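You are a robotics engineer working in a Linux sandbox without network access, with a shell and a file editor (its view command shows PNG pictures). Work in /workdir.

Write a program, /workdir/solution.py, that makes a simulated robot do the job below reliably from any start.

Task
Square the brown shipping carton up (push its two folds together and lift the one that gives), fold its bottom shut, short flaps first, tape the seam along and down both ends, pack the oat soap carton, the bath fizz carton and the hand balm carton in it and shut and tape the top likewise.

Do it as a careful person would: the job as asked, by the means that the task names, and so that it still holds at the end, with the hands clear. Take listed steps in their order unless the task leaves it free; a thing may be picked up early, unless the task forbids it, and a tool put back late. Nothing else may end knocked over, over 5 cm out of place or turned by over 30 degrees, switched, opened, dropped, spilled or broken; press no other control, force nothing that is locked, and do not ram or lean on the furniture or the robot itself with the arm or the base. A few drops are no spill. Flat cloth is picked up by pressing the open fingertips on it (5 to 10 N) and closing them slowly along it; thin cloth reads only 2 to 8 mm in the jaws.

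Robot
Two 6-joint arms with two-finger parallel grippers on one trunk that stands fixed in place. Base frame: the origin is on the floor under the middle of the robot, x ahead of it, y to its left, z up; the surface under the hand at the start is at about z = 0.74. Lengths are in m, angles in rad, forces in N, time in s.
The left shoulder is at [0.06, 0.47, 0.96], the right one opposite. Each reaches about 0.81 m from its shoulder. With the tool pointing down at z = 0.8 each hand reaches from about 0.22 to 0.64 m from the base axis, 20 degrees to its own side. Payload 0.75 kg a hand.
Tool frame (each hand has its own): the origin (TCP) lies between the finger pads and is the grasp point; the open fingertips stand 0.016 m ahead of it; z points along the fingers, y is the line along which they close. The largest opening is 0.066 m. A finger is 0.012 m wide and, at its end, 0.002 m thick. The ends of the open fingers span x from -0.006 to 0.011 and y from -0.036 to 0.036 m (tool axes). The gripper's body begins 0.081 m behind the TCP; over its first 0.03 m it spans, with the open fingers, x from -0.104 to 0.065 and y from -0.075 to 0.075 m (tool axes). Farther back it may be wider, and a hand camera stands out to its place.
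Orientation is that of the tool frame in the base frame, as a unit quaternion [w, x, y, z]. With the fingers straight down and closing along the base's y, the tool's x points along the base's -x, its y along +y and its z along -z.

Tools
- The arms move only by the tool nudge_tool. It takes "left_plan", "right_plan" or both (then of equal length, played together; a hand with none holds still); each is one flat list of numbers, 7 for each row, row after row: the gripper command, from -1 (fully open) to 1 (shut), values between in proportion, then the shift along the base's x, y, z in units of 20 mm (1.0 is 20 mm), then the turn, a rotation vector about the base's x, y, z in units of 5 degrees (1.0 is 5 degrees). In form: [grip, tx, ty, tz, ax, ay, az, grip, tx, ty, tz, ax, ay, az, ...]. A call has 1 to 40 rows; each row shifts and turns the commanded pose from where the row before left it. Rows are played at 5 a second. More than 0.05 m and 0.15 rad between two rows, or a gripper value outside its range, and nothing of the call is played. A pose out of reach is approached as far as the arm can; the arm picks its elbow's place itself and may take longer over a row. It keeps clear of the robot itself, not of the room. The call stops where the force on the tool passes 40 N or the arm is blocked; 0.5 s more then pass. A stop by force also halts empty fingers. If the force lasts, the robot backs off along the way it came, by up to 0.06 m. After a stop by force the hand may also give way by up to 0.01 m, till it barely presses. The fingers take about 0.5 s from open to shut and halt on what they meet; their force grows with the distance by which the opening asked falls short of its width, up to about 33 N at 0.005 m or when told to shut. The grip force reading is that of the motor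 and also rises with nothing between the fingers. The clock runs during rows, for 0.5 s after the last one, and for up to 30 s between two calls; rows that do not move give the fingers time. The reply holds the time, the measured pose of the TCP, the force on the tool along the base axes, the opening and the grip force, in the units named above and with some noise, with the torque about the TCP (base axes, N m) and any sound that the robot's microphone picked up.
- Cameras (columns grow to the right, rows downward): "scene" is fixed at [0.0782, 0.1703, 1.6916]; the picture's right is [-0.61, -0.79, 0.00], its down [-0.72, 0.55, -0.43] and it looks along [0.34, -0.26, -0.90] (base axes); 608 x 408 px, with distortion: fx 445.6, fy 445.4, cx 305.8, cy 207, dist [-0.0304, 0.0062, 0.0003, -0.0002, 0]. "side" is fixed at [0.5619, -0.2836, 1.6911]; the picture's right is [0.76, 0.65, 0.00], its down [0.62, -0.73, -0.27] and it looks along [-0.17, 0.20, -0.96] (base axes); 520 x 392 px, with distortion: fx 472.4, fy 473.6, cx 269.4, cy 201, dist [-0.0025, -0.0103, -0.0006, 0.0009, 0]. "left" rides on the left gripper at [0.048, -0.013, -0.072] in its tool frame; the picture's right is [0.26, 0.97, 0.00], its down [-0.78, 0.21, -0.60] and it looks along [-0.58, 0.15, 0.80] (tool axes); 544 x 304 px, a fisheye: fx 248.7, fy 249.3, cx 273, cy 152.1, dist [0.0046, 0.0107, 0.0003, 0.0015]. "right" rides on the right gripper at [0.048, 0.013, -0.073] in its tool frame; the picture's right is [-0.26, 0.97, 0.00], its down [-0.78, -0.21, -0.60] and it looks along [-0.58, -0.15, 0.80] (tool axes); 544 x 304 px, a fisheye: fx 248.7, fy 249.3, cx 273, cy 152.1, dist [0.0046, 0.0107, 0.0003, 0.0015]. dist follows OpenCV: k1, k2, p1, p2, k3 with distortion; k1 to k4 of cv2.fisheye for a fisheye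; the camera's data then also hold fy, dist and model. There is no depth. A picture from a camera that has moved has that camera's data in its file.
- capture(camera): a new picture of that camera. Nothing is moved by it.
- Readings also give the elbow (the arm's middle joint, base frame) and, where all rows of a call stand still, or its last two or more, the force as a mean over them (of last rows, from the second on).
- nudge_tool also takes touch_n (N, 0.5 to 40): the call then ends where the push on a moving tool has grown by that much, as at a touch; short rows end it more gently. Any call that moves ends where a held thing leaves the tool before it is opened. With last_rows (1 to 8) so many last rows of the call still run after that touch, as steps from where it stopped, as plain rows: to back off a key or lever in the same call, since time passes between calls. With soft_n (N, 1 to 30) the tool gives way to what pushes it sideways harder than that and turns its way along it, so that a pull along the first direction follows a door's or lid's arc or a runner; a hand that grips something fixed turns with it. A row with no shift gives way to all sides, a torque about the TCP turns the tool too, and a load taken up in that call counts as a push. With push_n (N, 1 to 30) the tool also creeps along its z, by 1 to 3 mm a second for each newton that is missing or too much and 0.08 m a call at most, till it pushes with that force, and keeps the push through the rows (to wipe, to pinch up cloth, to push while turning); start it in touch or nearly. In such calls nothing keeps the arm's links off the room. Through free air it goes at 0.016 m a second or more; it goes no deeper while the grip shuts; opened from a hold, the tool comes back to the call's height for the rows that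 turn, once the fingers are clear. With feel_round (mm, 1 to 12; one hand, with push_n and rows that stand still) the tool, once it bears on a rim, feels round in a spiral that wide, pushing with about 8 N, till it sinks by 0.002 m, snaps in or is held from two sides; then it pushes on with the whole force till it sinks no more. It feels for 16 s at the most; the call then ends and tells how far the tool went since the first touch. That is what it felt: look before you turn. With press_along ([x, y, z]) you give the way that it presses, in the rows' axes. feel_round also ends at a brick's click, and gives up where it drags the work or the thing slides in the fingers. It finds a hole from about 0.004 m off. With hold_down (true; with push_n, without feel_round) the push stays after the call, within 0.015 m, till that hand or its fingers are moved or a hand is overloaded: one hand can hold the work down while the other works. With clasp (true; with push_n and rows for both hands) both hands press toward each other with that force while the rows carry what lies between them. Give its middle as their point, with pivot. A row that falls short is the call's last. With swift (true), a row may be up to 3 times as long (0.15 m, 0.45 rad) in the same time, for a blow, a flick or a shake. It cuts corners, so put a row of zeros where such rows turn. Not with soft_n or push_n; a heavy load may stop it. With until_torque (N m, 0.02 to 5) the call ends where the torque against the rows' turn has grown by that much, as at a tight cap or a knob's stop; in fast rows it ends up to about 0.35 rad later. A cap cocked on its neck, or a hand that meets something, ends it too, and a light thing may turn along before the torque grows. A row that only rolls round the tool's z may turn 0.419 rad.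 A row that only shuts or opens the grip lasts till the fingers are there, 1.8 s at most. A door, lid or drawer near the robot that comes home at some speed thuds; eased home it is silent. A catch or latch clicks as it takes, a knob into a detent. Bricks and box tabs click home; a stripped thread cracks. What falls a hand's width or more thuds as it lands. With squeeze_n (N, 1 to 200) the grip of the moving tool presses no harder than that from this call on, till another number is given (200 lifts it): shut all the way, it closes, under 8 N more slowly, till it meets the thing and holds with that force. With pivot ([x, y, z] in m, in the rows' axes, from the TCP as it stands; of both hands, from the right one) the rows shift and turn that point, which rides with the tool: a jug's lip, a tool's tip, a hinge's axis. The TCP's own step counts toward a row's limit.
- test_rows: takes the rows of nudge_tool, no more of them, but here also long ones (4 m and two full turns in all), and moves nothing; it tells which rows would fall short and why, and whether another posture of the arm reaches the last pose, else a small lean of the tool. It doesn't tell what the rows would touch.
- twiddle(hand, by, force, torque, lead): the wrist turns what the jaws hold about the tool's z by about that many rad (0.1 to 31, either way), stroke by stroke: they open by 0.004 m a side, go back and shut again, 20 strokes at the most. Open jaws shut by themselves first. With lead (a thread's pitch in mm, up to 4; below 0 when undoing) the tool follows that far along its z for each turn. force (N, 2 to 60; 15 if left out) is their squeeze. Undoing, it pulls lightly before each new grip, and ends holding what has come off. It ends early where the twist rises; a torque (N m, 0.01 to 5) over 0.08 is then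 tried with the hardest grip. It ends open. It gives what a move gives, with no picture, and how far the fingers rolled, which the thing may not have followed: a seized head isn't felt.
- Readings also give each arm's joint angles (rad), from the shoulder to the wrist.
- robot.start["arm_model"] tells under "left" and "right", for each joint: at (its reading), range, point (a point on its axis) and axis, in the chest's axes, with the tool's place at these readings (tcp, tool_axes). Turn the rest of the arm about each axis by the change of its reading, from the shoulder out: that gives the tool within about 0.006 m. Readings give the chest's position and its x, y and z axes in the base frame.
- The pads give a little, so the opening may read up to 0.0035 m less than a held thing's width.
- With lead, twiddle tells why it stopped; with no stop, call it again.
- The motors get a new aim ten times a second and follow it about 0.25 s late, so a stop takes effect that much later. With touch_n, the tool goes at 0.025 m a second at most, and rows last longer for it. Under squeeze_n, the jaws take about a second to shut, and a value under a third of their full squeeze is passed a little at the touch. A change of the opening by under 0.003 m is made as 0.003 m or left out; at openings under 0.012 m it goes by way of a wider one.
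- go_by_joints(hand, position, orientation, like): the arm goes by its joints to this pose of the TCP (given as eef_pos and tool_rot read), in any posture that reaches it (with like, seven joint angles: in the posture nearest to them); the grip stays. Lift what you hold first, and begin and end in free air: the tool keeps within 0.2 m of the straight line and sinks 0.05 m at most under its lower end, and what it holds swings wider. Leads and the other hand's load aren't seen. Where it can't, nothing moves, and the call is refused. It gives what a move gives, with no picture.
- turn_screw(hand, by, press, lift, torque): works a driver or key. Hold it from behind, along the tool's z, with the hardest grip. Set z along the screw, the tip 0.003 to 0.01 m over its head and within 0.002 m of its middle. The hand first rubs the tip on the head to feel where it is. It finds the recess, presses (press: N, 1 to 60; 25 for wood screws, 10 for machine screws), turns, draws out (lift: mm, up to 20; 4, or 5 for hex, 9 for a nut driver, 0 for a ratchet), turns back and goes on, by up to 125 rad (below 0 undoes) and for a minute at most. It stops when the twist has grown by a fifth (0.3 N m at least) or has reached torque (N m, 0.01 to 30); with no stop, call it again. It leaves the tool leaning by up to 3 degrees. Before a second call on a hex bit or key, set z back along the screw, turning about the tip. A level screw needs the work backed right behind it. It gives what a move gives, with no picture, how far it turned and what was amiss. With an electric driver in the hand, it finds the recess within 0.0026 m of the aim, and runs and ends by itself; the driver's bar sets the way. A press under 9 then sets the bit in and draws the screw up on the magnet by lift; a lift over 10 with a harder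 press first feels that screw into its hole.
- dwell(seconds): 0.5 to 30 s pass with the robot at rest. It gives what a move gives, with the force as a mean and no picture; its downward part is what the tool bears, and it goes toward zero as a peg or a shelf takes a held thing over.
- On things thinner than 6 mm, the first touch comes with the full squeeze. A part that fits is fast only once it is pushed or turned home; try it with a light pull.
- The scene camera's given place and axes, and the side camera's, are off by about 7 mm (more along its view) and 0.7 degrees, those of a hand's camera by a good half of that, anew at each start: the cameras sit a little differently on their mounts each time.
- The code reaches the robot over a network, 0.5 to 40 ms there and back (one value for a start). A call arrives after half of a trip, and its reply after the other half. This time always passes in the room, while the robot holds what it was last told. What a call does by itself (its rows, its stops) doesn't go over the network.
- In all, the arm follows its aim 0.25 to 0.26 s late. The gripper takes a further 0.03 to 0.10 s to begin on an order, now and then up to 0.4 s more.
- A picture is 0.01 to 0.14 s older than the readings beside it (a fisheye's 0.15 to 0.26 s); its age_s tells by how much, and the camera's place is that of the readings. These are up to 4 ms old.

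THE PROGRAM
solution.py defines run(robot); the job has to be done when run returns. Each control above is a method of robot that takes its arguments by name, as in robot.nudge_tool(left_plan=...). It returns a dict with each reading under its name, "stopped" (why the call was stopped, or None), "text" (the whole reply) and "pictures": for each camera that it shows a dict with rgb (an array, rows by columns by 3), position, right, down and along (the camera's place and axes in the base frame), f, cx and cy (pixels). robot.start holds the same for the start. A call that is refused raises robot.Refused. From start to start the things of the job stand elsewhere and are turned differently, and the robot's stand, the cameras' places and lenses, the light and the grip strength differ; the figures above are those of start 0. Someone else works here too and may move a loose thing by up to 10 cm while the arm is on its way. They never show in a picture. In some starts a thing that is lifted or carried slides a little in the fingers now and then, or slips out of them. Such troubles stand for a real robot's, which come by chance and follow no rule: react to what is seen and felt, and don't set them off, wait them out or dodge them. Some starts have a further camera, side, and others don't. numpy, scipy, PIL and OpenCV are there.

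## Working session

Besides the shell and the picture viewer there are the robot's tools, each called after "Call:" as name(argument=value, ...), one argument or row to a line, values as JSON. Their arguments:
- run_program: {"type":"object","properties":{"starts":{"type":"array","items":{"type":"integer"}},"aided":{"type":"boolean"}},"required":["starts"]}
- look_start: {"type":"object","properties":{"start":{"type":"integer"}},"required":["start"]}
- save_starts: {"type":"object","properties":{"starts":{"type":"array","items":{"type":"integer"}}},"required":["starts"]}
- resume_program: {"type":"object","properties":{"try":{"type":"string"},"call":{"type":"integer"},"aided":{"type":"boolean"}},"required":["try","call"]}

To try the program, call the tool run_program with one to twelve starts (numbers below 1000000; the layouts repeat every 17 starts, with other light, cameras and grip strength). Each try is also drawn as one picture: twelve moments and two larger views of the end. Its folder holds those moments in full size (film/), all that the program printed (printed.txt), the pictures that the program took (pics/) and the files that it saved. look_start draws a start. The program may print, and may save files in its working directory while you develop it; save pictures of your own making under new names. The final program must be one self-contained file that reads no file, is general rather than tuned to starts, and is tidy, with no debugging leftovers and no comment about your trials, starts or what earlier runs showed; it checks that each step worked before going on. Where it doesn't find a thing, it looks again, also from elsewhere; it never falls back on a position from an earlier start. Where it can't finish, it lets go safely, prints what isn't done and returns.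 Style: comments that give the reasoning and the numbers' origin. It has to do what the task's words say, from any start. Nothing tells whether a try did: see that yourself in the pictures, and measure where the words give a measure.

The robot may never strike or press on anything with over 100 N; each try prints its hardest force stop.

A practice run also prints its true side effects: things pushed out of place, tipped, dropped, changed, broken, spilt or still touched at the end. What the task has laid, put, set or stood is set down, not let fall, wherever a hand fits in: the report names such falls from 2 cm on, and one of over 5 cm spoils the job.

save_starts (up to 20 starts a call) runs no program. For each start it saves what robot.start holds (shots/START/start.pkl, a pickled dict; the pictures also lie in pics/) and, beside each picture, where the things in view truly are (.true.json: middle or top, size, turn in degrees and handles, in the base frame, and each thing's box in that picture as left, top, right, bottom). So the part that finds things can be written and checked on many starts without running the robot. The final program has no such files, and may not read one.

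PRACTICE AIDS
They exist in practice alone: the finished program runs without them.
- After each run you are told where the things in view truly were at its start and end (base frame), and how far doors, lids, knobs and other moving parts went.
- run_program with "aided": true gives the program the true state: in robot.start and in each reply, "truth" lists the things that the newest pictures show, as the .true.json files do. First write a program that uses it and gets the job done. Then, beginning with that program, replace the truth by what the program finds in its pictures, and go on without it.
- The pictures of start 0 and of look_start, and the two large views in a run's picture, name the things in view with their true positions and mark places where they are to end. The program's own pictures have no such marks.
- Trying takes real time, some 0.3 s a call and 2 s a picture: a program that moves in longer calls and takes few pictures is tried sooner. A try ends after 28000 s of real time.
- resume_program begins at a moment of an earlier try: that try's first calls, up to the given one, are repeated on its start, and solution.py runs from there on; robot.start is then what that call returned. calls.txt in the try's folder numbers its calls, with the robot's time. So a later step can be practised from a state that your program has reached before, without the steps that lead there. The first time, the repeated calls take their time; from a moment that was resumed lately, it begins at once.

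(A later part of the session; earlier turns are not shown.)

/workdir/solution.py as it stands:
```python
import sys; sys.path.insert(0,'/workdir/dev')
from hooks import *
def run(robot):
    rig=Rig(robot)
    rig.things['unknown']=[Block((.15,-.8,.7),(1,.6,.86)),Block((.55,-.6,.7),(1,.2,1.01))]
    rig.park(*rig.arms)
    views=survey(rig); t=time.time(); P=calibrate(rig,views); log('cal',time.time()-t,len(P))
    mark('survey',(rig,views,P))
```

View /workdir/v/m.png

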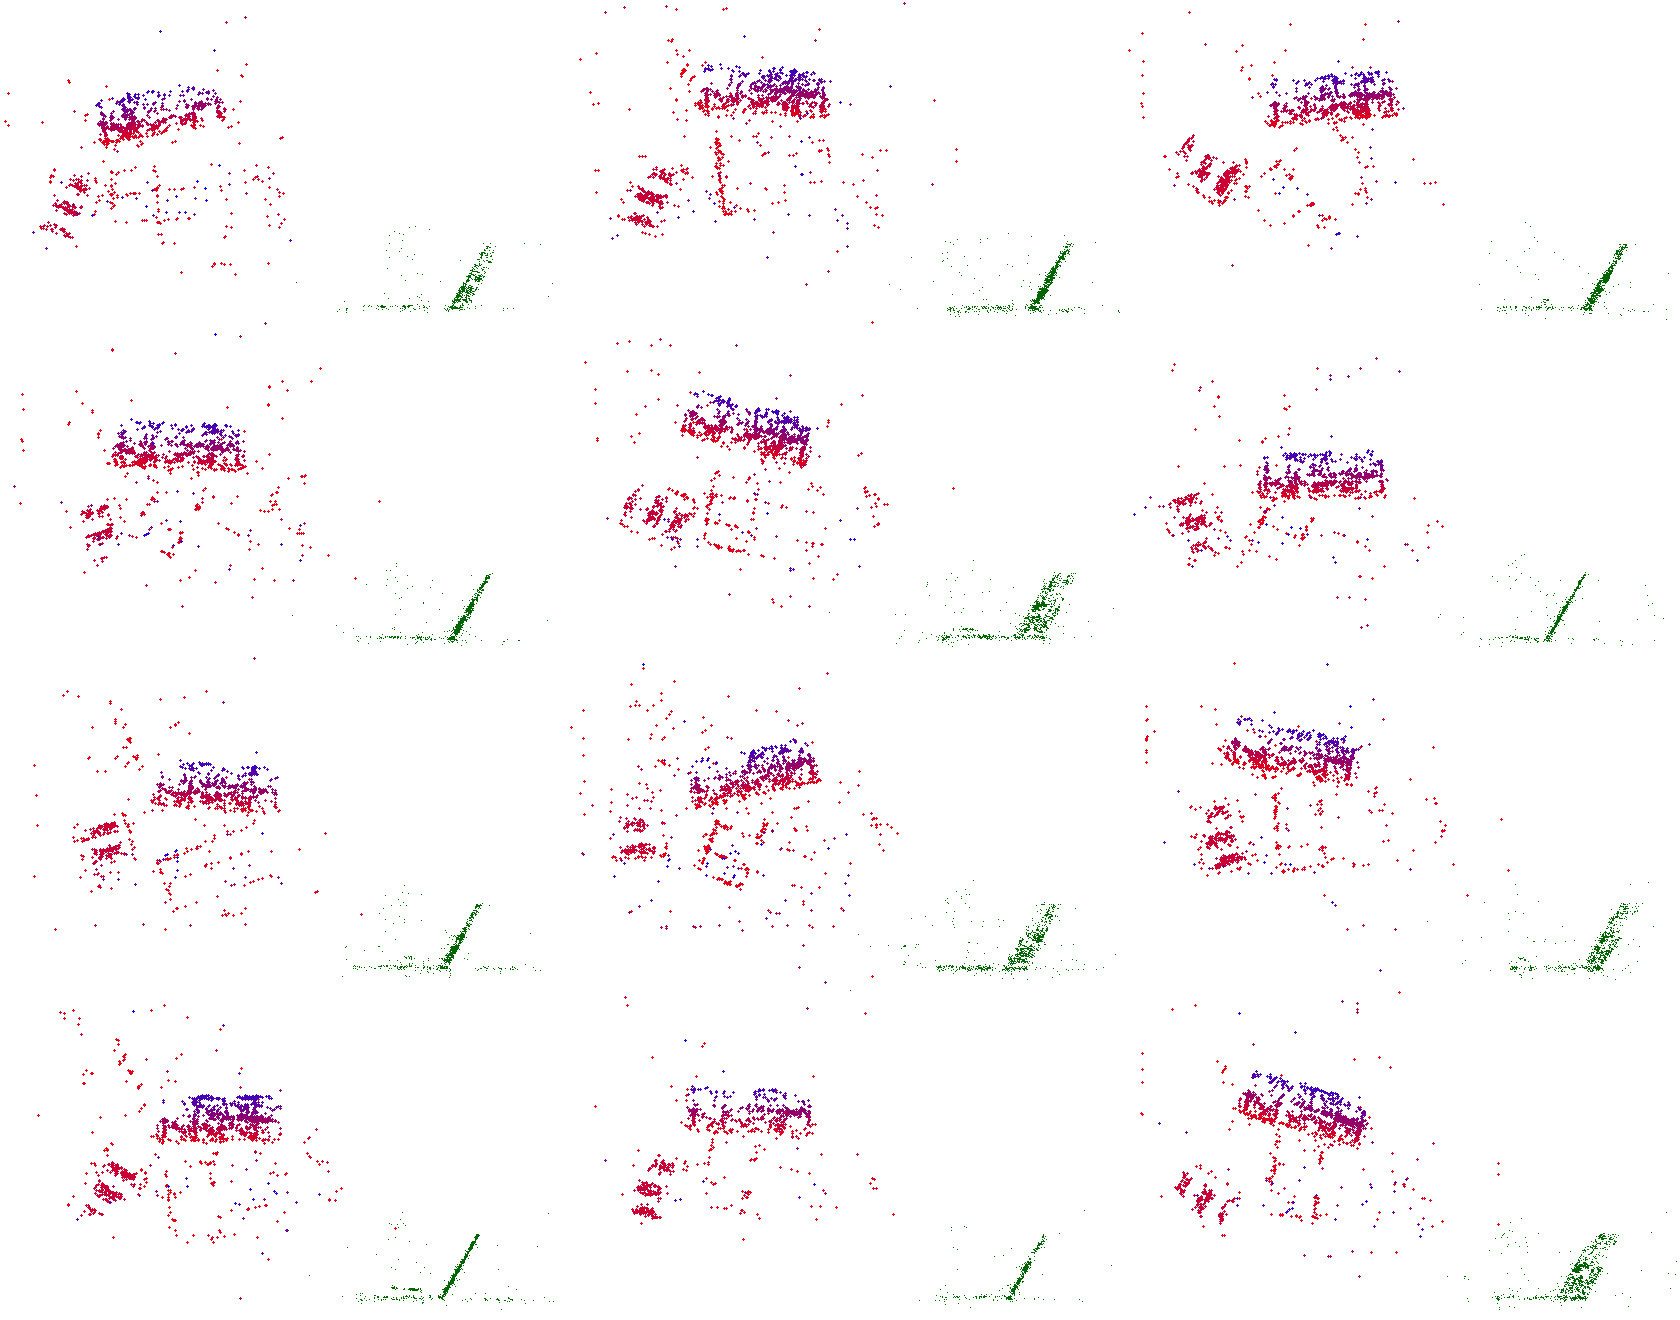

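```bash
cd /workdir && for r in 010 011 012 021 023 024 025; do echo "=== $r"; grep -v '^import\|^from\|^def run' runs/${r}_start8/solution.py | cut -c1-230; done
```

```text
=== 010
    b=Bot(robot,None,'/workdir/runs/008_start8/mark_fold.pk')
    o,yaw=b.mem['o'],b.mem['yaw']; eu=Rz(yaw)@X; ev=Rz(yaw)@Y
    P=lambda u,v,z:o+u*eu+v*ev+z*Z
    U=lambda h:(Rz(-yaw)@(b.p[h]+.016*b.R[h][:,2]-o)*1e3).round(1)
    RL=tilt(yaw,35*D,-90*D); RR=tilt(yaw+np.pi,22*D,90*D)
    L=lambda u,z:(tip(P(u,0,z),RL),RL,1); Rr=lambda u,z:(tip(P(u,0,z),RR),RR,1)
    b.go('left',*L(-.112,-.0005),step=.003,hold=2); b.log(U('left'))
    for z in (.009,.011,.013):
        b.go('right',*Rr(.268,z),step=.005,hold=2); b.trim('right',tol=.0006); b.log(U('right'))
        b.go('right',*Rr(.245,z),step=.004,hold=2); b.log(U('left'),U('right'))
        b.go('right',*Rr(.20,z+.001),step=.004,hold=2); b.log(U('left'),U('right')); b.snap('right',f'a{z}')
        b.go('right',*Rr(.20,z+.03),step=.004,hold=2); b.log(U('left'),U('right')); b.snap('right',f'b{z}')
        if b.truth['C right wall']['now']>4: break
        b.go('right',*Rr(.20,z),step=.004)
        b.go('right',*Rr(.27,z+.005),step=.01)
=== 011
    b=Bot(robot,None,'/workdir/runs/008_start8/mark_fold.pk')
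    o,yaw=b.mem['o'],b.mem['yaw']; eu=Rz(yaw)@X; ev=Rz(yaw)@Y
    P=lambda u,v,z:o+u*eu+v*ev+z*Z
    U=lambda h:(Rz(-yaw)@(b.p[h]+.016*b.R[h][:,2]-o)*1e3).round(1)
    RL=tilt(yaw,35*D,-90*D); RR=tilt(yaw+np.pi,22*D,90*D)
    L=lambda u,z:(tip(P(u,0,z),RL),RL,1); Rr=lambda u,z,R=RR:(tip(P(u,0,z),R),R,1)
    b.go('left',*L(-.112,-.0005),step=.003,hold=2); b.log(U('left'))
    z=.009
    b.go('right',*Rr(.268,z),step=.005,hold=2); b.trim('right',tol=.0006); b.log(U('right'))
    b.go('right',*Rr(.245,z),step=.004,hold=2)
    b.go('right',*Rr(.20,z+.001),step=.004,hold=2)
    b.go('right',*Rr(.20,z+.03),step=.004,hold=2); b.log(U('left'),U('right'))
    def arc(th,pre,r=.15):
        t=th*D; R=tilt(yaw+np.pi,(22+min(th,90)*.3)*D,90*D)
        return Rr(.10+r*np.cos(t)+.004-pre,.0035+r*np.sin(t)+.005,R)
    for th,pre in ((20,.03),(30,.015),(45,.005),(60,0)):
        b.go('right',*arc(th,pre),step=.006,hold=1); b.log(U('left'),U('right')); b.snap('scene',f'a{th}')
    for th in (75,90):
        b.go('right',*arc(th,0,.14),step=.006,hold=1); b.log(U('left'),U('right')); b.snap('scene',f'a{th}')
    b.snap('left','sq'); b.snap('right','sq')
    b.mark('sq')
    b.go('right',*arc(60,-.01,.14),step=.006,hold=1); b.snap('scene','r1')
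    b.go('right',*arc(30,-.03,.16),step=.006,hold=1); b.snap('scene','r2'); b.dwell(10); b.snap('scene','r3')
=== 012
    b=Bot(robot,None,'/workdir/runs/011_start8/mark_sq.pk')
    o,yaw=b.mem['o'],b.mem['yaw']; eu=Rz(yaw)@X; ev=Rz(yaw)@Y
    P=lambda u,v,z:o+u*eu+v*ev+z*Z
    U=lambda h:(Rz(-yaw)@(b.p[h]+.016*b.R[h][:,2]-o)*1e3).round(1)
    RL=tilt(yaw,35*D,-90*D); RR=tilt(yaw+np.pi,45*D,90*D)
    L=lambda u,z:(tip(P(u,0,z),RL),RL,1); Rr=lambda u,z,R=RR:(tip(P(u,0,z),R),R,1)
    def arc(th,pre=0,r=.15):
        t=th*D
        return Rr(.10+r*np.cos(t)+.003-pre,.0035+r*np.sin(t)-.003)
    b.go('right',*arc(84,.003),step=.004,hold=1)
    b.path('left',[L(-.14,.03),L(-.25,.25)]); b.snap('scene','a')
    def sweep(a,c):
        b.path('right',[arc(t) for t in np.linspace(a,c,int(abs(c-a)/3)+1)[1:]],hold=1); b.log(U('right')); b.snap('scene',f'a{c}')
    sweep(84,105); sweep(105,125)
    b.mark('o125')
    sweep(125,145); sweep(145,160)
    b.mark('o160')
    sweep(160,125)
    b.path('right',[arc(t,-.01,.16) for t in np.linspace(125,50,26)[1:]],hold=1); b.snap('scene','r'); b.dwell(10); b.snap('scene','r2')
=== 021
MARK='/workdir/runs/020_start8/mark_short.pk'
    b=Bot(robot,None,MARK); b.n=91
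    def pinch(c,yaw,up=0,g=1):
        Rc=Rz(yaw); P=lambda *a:A([*c,.917])+Rc@A(a)
        RL=tilt(yaw,30*D); RR=tilt(yaw+np.pi,20*D,0)
        return (tip(P(-.07,.077,.05+up),RL),RL,g),(tip(P(.06,-.077,.05+up),RR),RR,g)
    c0,y0=(.3178,-.1415),-67.5*D; c1,y1=(.35,-.15),-30*D
    b.go2(*pinch(c0,y0,.06,G(.04)),hold=1,tag='over'); b.trim('left','right'); b.go2(*pinch(c0,y0,0,G(.04)),hold=2,tag='down'); b.trim('left','right')
    b.go2(*pinch(c0,y0),hold=3,tag='pinch'); b.snap('side','p')
    b.go2(*pinch(c0,y0,.02),step=.005,tag='lift')
    path=[pinch(A(c0)+(A(c1)-c0)*f,y0+(y1-y0)*f,.02) for f in np.linspace(0,1,16)]
    b.play({'left':[p[0] for p in path],'right':[p[1] for p in path]},'yaw')
    b.go2(*pinch(c1,y1,.0),step=.005,hold=2,tag='set'); b.trim('left','right'); b.snap('side','q')
    b.go2(*pinch(c1,y1,0,G(.04)),hold=2,tag='open'); b.go2(*pinch(c1,y1,.07,G(.04)),hold=1,tag='up'); b.snap('side','r'); b.mark('yawed')
    yaw=y1; o=A([*c1,.917])
    if b.truth.get('C') and not hasattr(robot,'dry'):
        f,k=A(b.truth['C front bottom flap']['centre']),A(b.truth['C back bottom flap']['centre']); o[:2]=(f+k)[:2]/2; yaw=b.truth['C']['yaw']*D
    Rc=Rz(yaw); P=lambda u,v,z:o+Rc@A([u,v,z]); b.mem.update(o=o,yaw=yaw); b.log(o,yaw/D)
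    R={'left':tilt(yaw-45*D,35*D),'right':tilt(yaw+90*D,25*D,-90*D)}; sg={'left':1,'right':-1}; U={'left':-.03,'right':.075}
    def at(h,phi,r=.055,t=.006,g=1):
        f=phi*D; return (tip(P(U[h],sg[h]*(.077-r*np.sin(f)+t*np.cos(f)),r*np.cos(f)+t*np.sin(f)),R[h]),R[h],g)
    both=lambda *a,**k:(at('left',*a,**k),at('right',*a,**k))
    b.go2(*both(0,r=.11,t=.035),tag='out'); b.go2(*both(0,t=.035),hold=1,tag='beside'); b.go2(*both(0,t=.012),hold=2,tag='near'); b.trim('left','right')
    b.play({h:[at(h,f) for f in np.linspace(0,90,19)]+[at(h,90)]*2 for h in SIDES},'fold'); b.snap('side','s')
    b.go('right',at('right',90,t=-.006)[0],step=.004,hold=2,tag='press'); b.snap('side','t'); b.mark('folded')
    b.go('left',tip(P(-.045,0,.008),R['left']),g=G(.03),step=.004,tag='spread'); b.go('left',g=-1,hold=2); b.snap('side','u')
    b.go('left',tip(P(-.045,0,-.008),R['left']),step=.004,hold=2,tag='hold'); b.snap('side','v')
    b.go('right',at('right',90,r=-.03,t=.1)[0],step=.012,hold=2,tag='leave'); b.snap('side','w'); b.snap('right','w'); b.mark('held')
=== 023
MARK='/workdir/runs/021_start8/mark_yawed.pk'
def frame(b,o,yaw):
    if b.truth.get('C') and not hasattr(b.robot,'dry'):
        t=b.truth['C']; yaw=t['yaw']*D; o=A([*t['centre'][:2],o[2]])+Rz(yaw)@A([0,.077,0])
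    b.mem.update(o=o,yaw=yaw); b.log('frame',o,yaw/D); Rc=Rz(yaw)
    return yaw,Rc,lambda u,v,z:o+Rc@A([u,v,z])
    b=Bot(robot,None,MARK)
    yaw,Rc,P=frame(b,A([.351,-.147,.917]),-30*D)
    b.mem['obs']={'long':[(P(0,v,.038),Rc,[.22,.0035,.076]) for v in (-.077,.077)]}
    R={'left':tilt(yaw,22*D,-90*D),'right':tilt(yaw+np.pi,22*D,90*D)}; sg={'left':-1,'right':1}
    def at(h,phi,r=.05,t=.003,w=.066):
        f=phi*D; y=R[h][:,1]*np.sign(R[h][:,1]@Rc[:,0])*sg[h]
        return (tip(P(sg[h]*(.112-r*np.sin(f)+t*np.cos(f)),0,-.004+r*np.cos(f)+t*np.sin(f)),R[h])+y*w/2,R[h],G(w))
    both=lambda *a,**k:(at('left',*a,**k),at('right',*a,**k))
    b.go2(*both(90,t=.11),tag='over'); b.go2(*both(90,t=.04),hold=2,tag='near'); b.trim('left','right')
    def sweep(a,c,**k):
        b.play({h:[at(h,f,**k) for f in np.linspace(a,c,int(abs(c-a)/5)+1)]+[at(h,c,**k)]*2 for h in SIDES},f'to{c}'); b.snap('side',f'a{c}')
    sweep(70,130); b.mark('s130')
    for f,w in ((140,.05),(148,.035),(155,.024),(160,.018)):
        b.go2(*both(f,w=w),step=.004,hold=3,tag=f'pinch{f}',squeeze_n=12); b.log(b.r['left_grasp_force'],b.r['right_grasp_force']); b.snap('side',f'p{f}')
    b.go2(*both(130),step=.006,hold=2,tag='open'); b.go2(*both(90,t=.02),step=.008,tag='up'); b.go2(*both(90,t=.11),hold=1,tag='up'); b.snap('side','up'); b.mark('short')
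    yaw,Rc,P=frame(b,b.mem['o'],yaw); b.mem['obs']={}
    R={'left':tilt(yaw-45*D,35*D),'right':tilt(yaw+90*D,28*D,np.pi)}; sg={'left':1,'right':-1}; U={'left':0,'right':.015}
    def at(h,phi,r=.052,t=.006,u=0):
        f=phi*D; return (tip(P(U[h]+u,sg[h]*(.077-r*np.sin(f)+t*np.cos(f)),r*np.cos(f)+t*np.sin(f)),R[h]),R[h],1 if h=='left' else -1)
    b.go2(*both(0,r=.11,t=.045),tag='out'); b.go2(*both(0,t=.035),hold=1,tag='beside'); b.go2(*both(0,t=.014),hold=2,tag='near'); b.trim('left','right')
    sweep(0,30)
    if max(np.linalg.norm(b.F[h]) for h in SIDES)>12: return
    sweep(30,90); b.mark('folded')
=== 024
MARK='/workdir/runs/023_start8/mark_short.pk'
def frame(b,z):
    t=b.truth['C']; yaw=t['yaw']*D; o=A([*t['centre'][:2],z])+Rz(yaw)@A([0,.077,0])
    b.mem.update(o=o,yaw=yaw); b.log('frame',o,yaw/D); Rc=Rz(yaw)
    return yaw,Rc,lambda u,v,z:o+Rc@A([u,v,z])
    b=Bot(robot,None,MARK)
    yaw,Rc,P=frame(b,.917); b.mem['obs']={}
    R={'left':tilt(yaw-70*D,35*D),'right':tilt(yaw+90*D,28*D,np.pi)}; sg={'left':1,'right':-1}; U={'left':0,'right':.0}
    def at(h,phi,r=.055,t=.006,u=0):
        f=phi*D; return (tip(P(U[h]+u,sg[h]*(.077-r*np.sin(f)+t*np.cos(f)),r*np.cos(f)+t*np.sin(f)),R[h]),R[h],1 if h=='left' else -1)
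    both=lambda *a,**k:(at('left',*a,**k),at('right',*a,**k))
    b.go2(*both(0,r=.11,t=.045),tag='out'); b.go2(*both(0,t=.035),hold=1,tag='beside'); b.go2(*both(0,t=.012),hold=2,tag='near'); b.trim('left','right')
    for f in (0,5,10,15,20,25,30,40,50,60,70,80,90):
        b.go2(*both(f),hold=2,step=.005,tag=f'f{f}')
        for h in SIDES: b.bias[h][:3]+=.8*(b.cmd[h][0]-b.p[h])
        b.snap('side',f'a{f}')
        if max(np.linalg.norm(b.F[h]) for h in SIDES)>19: return
    b.mark('folded')
=== 025
MARK='/workdir/runs/024_start8/mark_folded.pk'
def frame(b,z):
    t=b.truth['C']; yaw=t['yaw']*D; o=A([*t['centre'][:2],z])+Rz(yaw)@A([0,.077,0])
    b.mem.update(o=o,yaw=yaw); b.log('frame',o,yaw/D); Rc=Rz(yaw)
    return yaw,Rc,lambda u,v,z:o+Rc@A([u,v,z])
    b=Bot(robot,None,MARK)
    yaw,Rc,P=frame(b,.917); b.mem['obs']={}
    RR=b.cmd['right'][1]; RL=tilt(yaw-35*D,35*D)
    b.bias['right'][:3]=0; b.bias['left'][:2]=0
    b.go('right',tip(P(.04,-.03,-.008),RR),step=.004,hold=2,tag='press'); b.snap('side','t')
    b.go('left',tip(P(-.03,.02,.004),RL),RL,step=.004,turn=3*D,hold=1,tag='turn'); b.snap('side','u')
    b.go('left',tip(P(-.04,0,.006),RL),g=G(.04),step=.004,tag='spread'); b.go('left',g=-1,hold=2); b.snap('side','u')
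    b.go('left',tip(P(-.04,0,-.003),RL),step=.004,hold=2,tag='hold'); b.snap('side','v')
    b.go('right',tip(P(.06,-.1,.1),RR),step=.012,hold=2,tag='leave'); b.snap('side','w'); b.mark('held')
    gr=grasp(); Rg=Rz(25.5*D); o=A([.464,-.5,.768])+Rz(25*D)@A([.1487,-.0523,0])
    p,R=tool(o,Rg,gr)
    b.go('right',P(.06,-.22,.12),tag='aside'); b.go('right',p-.12*R[:,2]+.05*Z,R,G(.05),tag='togun'); b.go('right',p-.05*R[:,2],hold=2); b.trim('right')
    b.go('right',p,step=.012,hold=2); b.trim('right'); b.go('right',g=1,hold=4,squeeze_n=200,tag='grip')
    b.go('right',p+.08*Z,step=.008,hold=3); gr=b.mem['gr']=drooped(gr)
    b.go('right',p+A([0,0,.15]),step=.015,hold=1); s=-Rc[:,0]
    b.mem['obs']={'C':[(P(0,0,-.088),Rc,[.228,.158,.18])]}
    b.go('right',*tool(P(.17,0,-.03),upright(s,0),gr),step=.015,turn=4*D,hold=3,tag='upright'); b.trim('right'); b.snap('side','e'); b.snap('scene','e')
    b.log(b.truth['red tape gun']); b.mark('up')
```

```bash
cd /workdir && for r in 029 032 033 034 035; do echo "=== $r"; grep -v '^import\|^from\|^def run' runs/${r}_start8/solution.py | cut -c1-250; done; grep -n "def tilt" -A3 dev/bot.py dev/kin.py; grep -n "def tip" -A2 dev/bot.py
```

```text
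=== 029
MARK='/workdir/runs/025_start8/mark_held.pk'
def frame(b,z):
    t=b.truth['C']; yaw=t['yaw']*D; o=A([*t['centre'][:2],z])+Rz(yaw)@A([0,.077,0])
    b.mem.update(o=o,yaw=yaw); b.log('frame',o,yaw/D); Rc=Rz(yaw)
    return yaw,Rc,lambda u,v,z:o+Rc@A([u,v,z])
    b=Bot(robot,None,MARK); b.verbose=False
    yaw,Rc,P=frame(b,.917); b.mem['obs']={}; s=-Rc[:,0]
    def see(n,cams=('scene',)):
        for c in cams: b.snap(c,n)
        t=b.truth['red tape gun']; p,R=b.p['right'],b.R['right']
        c,h=(A(t['centre'])-p)@R,(A(t['handles'][0])-p)@R
        b.log('   gun in tool',c*1e3//1,h*1e3//1,'ang',np.arctan2((c-h)[2],(c-h)[0])//D,t['tilt'],t['yaw'])
    gr=grasp2(); Rg=Rz(25.5*D); o=A([.464,-.5,.768])+Rz(25*D)@A([.1487,-.0523,0])
    p,R=tool(o,Rg,gr)
    b.go('right',P(.06,-.22,.12),tag='aside'); b.swing('right',p-.05*R[:,2]+.1*Z,R,G(.05),tag='togun'); b.go('right',p-.05*R[:,2],hold=2); b.trim('right')
    b.go('right',p,step=.012,hold=2); b.trim('right'); b.go('right',g=1,hold=4,squeeze_n=200,tag='grip'); see('a',('right','scene')); b.mark('grip')
    for k,a in enumerate((20,40,54)):
        b.go('right',p+Rg@A([.188*(1-np.cos(a*D)),0,.188*np.sin(a*D)+.01]),step=.01,hold=1,tag=f'arc{a}'); see(f'b{k}',('right','scene'))
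    b.go('right',b.cmd['right'][0]+.06*Z,step=.01,hold=3); see('c',('right','scene'))
    gr=b.mem['gr']=drooped2(gr)
    b.mem['obs']={'C':[(P(0,0,-.088),Rc,[.228,.158,.18])]}
    b.swing('right',*tool(P(.17,0,-.03),upright(s,0),gr),step=.015,turn=4*D,hold=3,tag='upright'); b.trim('right'); see('e',('right','left','side','scene'))
    b.log(b.truth['red tape gun']); b.mark('up')
=== 032
MARK='/workdir/runs/029_start8/mark_up.pk'
def frame(b,z):
    t=b.truth['C']; yaw=t['yaw']*D; o=A([*t['centre'][:2],z])+Rz(yaw)@A([0,.077,0])
    b.mem.update(o=o,yaw=yaw); b.log('frame',o,yaw/D); Rc=Rz(yaw)
    return yaw,Rc,lambda u,v,z:o+Rc@A([u,v,z])
    b=Bot(robot,None,MARK); b.verbose=False
    yaw,Rc,P=frame(b,.917); b.mem['obs']={}; s=-Rc[:,0]; U=Rc[:,0]
    a=51.5*D; Rg=A([[np.cos(a),0,np.sin(a)],[0,-1,0],[np.sin(a),0,-np.cos(a)]]); og=A([.042,-.014,.038])-Rg@A([-.1487,.0523,0])
    gr=b.mem['gr']=(-Rg.T@og,Rg.T)
    b.load['right']=(og+Rg@A([-.115,.045,0]),4.5); b.bias['right'][:]*=.5
    def see(n,cams=('scene',)):
        for c in cams: b.snap(c,n)
        t=b.truth['red tape gun']; oo,RR=gun_at(b,gr); c=b.truth['C']
        b.log('   nose',(oo-P(0,0,0))@Rc*1e3//1,'err',(A(t['centre'])-(oo+RR@A([-.1487,.0523,0])))@Rc*1e3//1,(A(t['handles'][0])-(oo+RR@A([-.242,.035,0])))@Rc*1e3//1,'F',(b.F['right']@Rc).round(),'C',(A(c['centre'])-P(0,-.077,-.051))@Rc*1e3//1,c['yaw
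    cur=[A([.17,-.03,0,0,0])]
    def go(*way,tag='',step=.005,**k):
        rows=[]
        for w in way:
            w=A(w,float); d=w-cur[0]; n=int(max(1,np.ceil(max(np.hypot(*d[:2])/step,abs(d[2])/2.5,np.hypot(*d[3:])/1.5))))
            for j in range(1,n+1):
                u,z,lam,fu,fz=cur[0]+d*j/n; p,R=tool(P(u,0,z),upright(s,lam*D),gr)
                rows.append((p,R,1,wrench(p,(P(u,0,z),fu*U+fz*Z))))
            cur[0]=w
        return b.play({'right':rows+rows[-1:]},tag,**k)
    go((.15,-.045,0,0,0),tag='near'); see('a'); b.trim('right'); see('a'); b.mark('near')
    go((.126,-.045,0,0,0),(.126,-.045,0,-7,0),tag='press'); see('b')
    go((.126,-.02,0,-7,2),tag='up'); see('c')
    go((.126,-.004,0,-7,2),tag='up'); see('c')
    for t in A([20,50,90])*D: go((.114+.012*np.cos(t),.002+.012*np.sin(t),0,-6*np.cos(t)-2*np.sin(t),-7*np.sin(t)+2*np.cos(t)),tag='corner',step=.003); see('d')
    go((.09,.014,0,-2,-7),tag='top'); see('e',('left','scene')); b.mark('top')
    go((.05,.014,0,-2,-7),tag='top',push_n=5,press_along=[0,0,-1]); see('f',('left','side','scene'))
    b.dwell(1); b.log(b.state('right'))
=== 033
MARK='/workdir/runs/032_start8/mark_top.pk'
def frame(b,z):
    t=b.truth['C']; yaw=t['yaw']*D; o=A([*t['centre'][:2],z])+Rz(yaw)@A([0,.077,0])
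    b.mem.update(o=o,yaw=yaw); b.log('frame',o,yaw/D); Rc=Rz(yaw)
    return yaw,Rc,lambda u,v,z:o+Rc@A([u,v,z])
    b=Bot(robot,None,MARK); b.verbose=False
    yaw,Rc,P=frame(b,.917); b.mem['obs']={}; s=-Rc[:,0]; U=Rc[:,0]
    a=51.5*D; Rg=A([[np.cos(a),0,np.sin(a)],[0,-1,0],[np.sin(a),0,-np.cos(a)]]); og=A([.042,-.014,.038])-Rg@A([-.1415,.0505,0])
    gr=b.mem['gr']=(-Rg.T@og,Rg.T)
    def see(n,cams=('scene',)):
        for c in cams: b.snap(c,n)
        t=b.truth['red tape gun']; oo,RR=gun_at(b,gr); c=b.truth['C']
        b.log('   nose',(oo-P(0,0,0))@Rc*1e3//1,'err',(A(t['centre'])-(oo+RR@A([-.1415,.0505,0])))@Rc*1e3//1,(A(t['handles'][0])-(oo+RR@A([-.235,.033,0])))@Rc*1e3//1,'F',(b.F['right']@Rc).round(),'C',(A(c['centre'])-P(0,-.077,-.051))@Rc*1e3//1,c['yaw
    cur=[A([.088,.021,0,-2,-7])]
    def go(*way,tag='',step=.005,**k):
        rows=[]
        for w in way:
            w=A(w,float); d=w-cur[0]; n=int(max(1,np.ceil(max(np.hypot(*d[:2])/step,abs(d[2])/2.5,np.hypot(*d[3:])/1.5))))
            for j in range(1,n+1):
                u,z,lam,fu,fz=cur[0]+d*j/n; p,R=tool(P(u,0,z),upright(s,lam*D),gr)
                rows.append((p,R,1,wrench(p,(P(u,0,z),fu*U+fz*Z))))
            cur[0]=w
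        return b.play({'right':rows+rows[-1:]},tag,**k)
    go((.05,.016,0,-2,-8),tag='top'); see('a')
    RL=tilt(yaw-70*D,48*D)
    b.go('left',b.p['left']+.04*Z,step=.008,tag='lift'); b.go('left',tip(P(-.01,.12,.06),RL),RL,g=-1,tag='away'); see('b',('side','scene'))
    go((-.02,.016,0,-2,-8),tag='top'); see('c')
    go((-.09,.016,0,-2,-8),tag='top'); see('c',('side','scene'))
    go((-.10,.016,50,-2,-8),tag='lean'); see('d',('side','scene'))
    b.go('left',tip(P(0,.045,.02),RL),hold=1,tag='over'); b.trim('left'); b.go('left',tip(P(0,.045,-.006),RL),step=.004,hold=2,tag='press'); see('e',('left','scene')); b.mark('edge')
    go((-.116,.016,50,-2,-7),(-.128,.008,50,-2,-2),tag='corner'); see('f')
    go((-.126,0,50,2,-2),(-.126,-.004,50,7,-2),tag='corner'); see('g')
    go((-.126,-.045,50,7,-2),tag='down'); see('h'); b.mark('down')
    for lam in (42,34,26): go((-.126,-.045,lam,7,-2),tag=f'cut{lam}'); see('i%d'%lam)
=== 034
MARK='/workdir/runs/033_start8/mark_edge.pk'
def frame(b,z):
    t=b.truth['C']; yaw=t['yaw']*D; o=A([*t['centre'][:2],z])+Rz(yaw)@A([0,.077,0])
    b.mem.update(o=o,yaw=yaw); b.log('frame',o,yaw/D); Rc=Rz(yaw)
    return yaw,Rc,lambda u,v,z:o+Rc@A([u,v,z])
    b=Bot(robot,None,MARK); b.verbose=False
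    yaw,Rc,P=frame(b,.917); b.mem['obs']={}; s=-Rc[:,0]; U=Rc[:,0]
    a=51.5*D; Rg=A([[np.cos(a),0,np.sin(a)],[0,-1,0],[np.sin(a),0,-np.cos(a)]]); og=A([.042,-.014,.038])-Rg@A([-.1415,.0505,0])
    gr=b.mem['gr']=(-Rg.T@og,Rg.T)
    def see(n,cams=('scene',)):
        for c in cams: b.snap(c,n)
        t=b.truth['red tape gun']; oo,RR=gun_at(b,gr); c=b.truth['C']
        b.log('   nose',(oo-P(0,0,0))@Rc*1e3//1,'err',(A(t['centre'])-(oo+RR@A([-.1415,.0505,0])))@Rc*1e3//1,(A(t['handles'][0])-(oo+RR@A([-.235,.033,0])))@Rc*1e3//1,'F',(b.F['right']@Rc).round(),'C',(A(c['centre'])-P(0,-.077,-.051))@Rc*1e3//1,c['yaw
    cur=[A([-.10,.016,50,-2,-8])]
    def go(*way,tag='',step=.005,**k):
        rows=[]
        for w in way:
            w=A(w,float); d=w-cur[0]; n=int(max(1,np.ceil(max(np.hypot(*d[:2])/step,abs(d[2])/2.5,np.hypot(*d[3:])/1.5))))
            for j in range(1,n+1):
                u,z,lam,fu,fz=cur[0]+d*j/n; p,R=tool(P(u,0,z),upright(s,lam*D),gr)
                rows.append((p,R,1,wrench(p,(P(u,0,z),fu*U+fz*Z))))
            cur[0]=w
        return b.play({'right':rows+rows[-1:]},tag,**k)
    go((-.116,.014,50,0,-4),(-.128,.008,50,0,0),(-.128,-.015,50,0,0),tag='corner'); see('f')
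    b.trim('right',n=1); see('f2')
    go((-.126,-.015,50,6,-1),tag='wall'); see('g')
    go((-.126,-.05,50,6,-2),tag='down'); see('h',('left','side','scene')); b.mark('down')
    for lam in (42,34,26): go((-.126,-.05,lam,6,-2),tag=f'cut{lam}'); see('i%d'%lam)
=== 035
MARK='/workdir/runs/034_start8/mark_down.pk'
def frame(b,z):
    t=b.truth['C']; yaw=t['yaw']*D; o=A([*t['centre'][:2],z])+Rz(yaw)@A([0,.077,0])
    b.mem.update(o=o,yaw=yaw); b.log('frame',o,yaw/D); Rc=Rz(yaw)
    return yaw,Rc,lambda u,v,z:o+Rc@A([u,v,z])
    b=Bot(robot,None,MARK); b.verbose=False
    yaw,Rc,P=frame(b,.917); b.mem['obs']={}; s=-Rc[:,0]; U=Rc[:,0]; gr=b.mem['gr']
    def see(n,cams=('scene',)):
        for c in cams: b.snap(c,n)
        t=b.truth['red tape gun']; p,R=b.p['right'],b.R['right']
        c,h=(A(t['centre'])-p)@R,(A(t['handles'][0])-p)@R
        b.log('   gun in tool',c*1e3//1,h*1e3//1,'ang',np.arctan2((c-h)[2],(c-h)[0])//D,t['tilt'],t['yaw'],t['centre'])
    cur=[A([-.134,-.05,50,6,-2])]
    def go(*way,tag='',step=.005,**k):
        rows=[]
        for w in way:
            w=A(w,float); d=w-cur[0]; n=int(max(1,np.ceil(max(np.hypot(*d[:2])/step,abs(d[2])/2.5,np.hypot(*d[3:])/1.5))))
            for j in range(1,n+1):
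                u,z,lam,fu,fz=cur[0]+d*j/n; p,R=tool(P(u,0,z),upright(s,lam*D),gr)
                rows.append((p,R,1,wrench(p,(P(u,0,z),fu*U+fz*Z))))
            cur[0]=w
        return b.play({'right':rows+rows[-1:]},tag,**k)
    for lam in (47,44,41): go((-.134,-.05,lam,6,-2),tag=f'cut{lam}')
    go((-.134,-.05,41,0,0),(-.16,-.05,41,0,0),(-.16,.07,30,0,0),tag='off',step=.01); see('a')
    b.go('left',b.p['left']+.05*Z,step=.01); b.go('left',A([.33,.12,1.05]),tilt(-60*D,30*D)); see('b')
    b.go('right',*tool(P(.0,-.12,.08),upright(s,0),gr),step=.02,turn=5*D,tag='out')
    Rg=Rz(25.5*D); o=A([.464,-.5,.768])+Rz(25*D)@A([.1415,-.0505,0])
    p,R=tool(o,Rg,grasp2(x=-.181))
    arc=lambda a:p+Rg@A([.188*(1-np.cos(a*D)),0,.188*np.sin(a*D)])
    b.swing('right',arc(52)+.05*Z,R,step=.02,turn=5*D,hold=2,tag='back'); see('c'); b.trim('right')
    for a in (50,35,20,8,0): b.go('right',arc(a),step=.008,hold=1,tag=f'lay{a}'); see(f'd{a}')
    b.load['right']=None; b.go('right',g=G(.05),hold=3,tag='open'); b.go('right',p+.13*Z,step=.015); see('e'); b.mem.pop('gr'); b.mark('taped')
    b.swing('right',*look_pose('right',P(.27,-.06,.1),P(.1,0,-.02),xhint=-Z),g=-1,hold=2,tag='lookR'); b.snap('right','f')
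    b.swing('left',*look_pose('left',P(-.24,.06,.11),P(-.1,0,-.02),xhint=-Z),hold=2,tag='lookL'); b.snap('left','f'); b.snap('side','f')
dev/bot.py:4:def tilt(az,t,spin=0): return Rz(az)@Ry(-t)@DOWN@Rz(spin)
dev/bot.py-5-def tip(p,R): return A(p,float)-.016*R[:,2]
dev/bot.py-6-def G(w): return 1-2*w/.066
dev/bot.py-7-def look_pose(h,eye,target,up=.35,xhint=-X):
5:def tip(p,R): return A(p,float)-.016*R[:,2]
6-def G(w): return 1-2*w/.066
7-def look_pose(h,eye,target,up=.35,xhint=-X):
```

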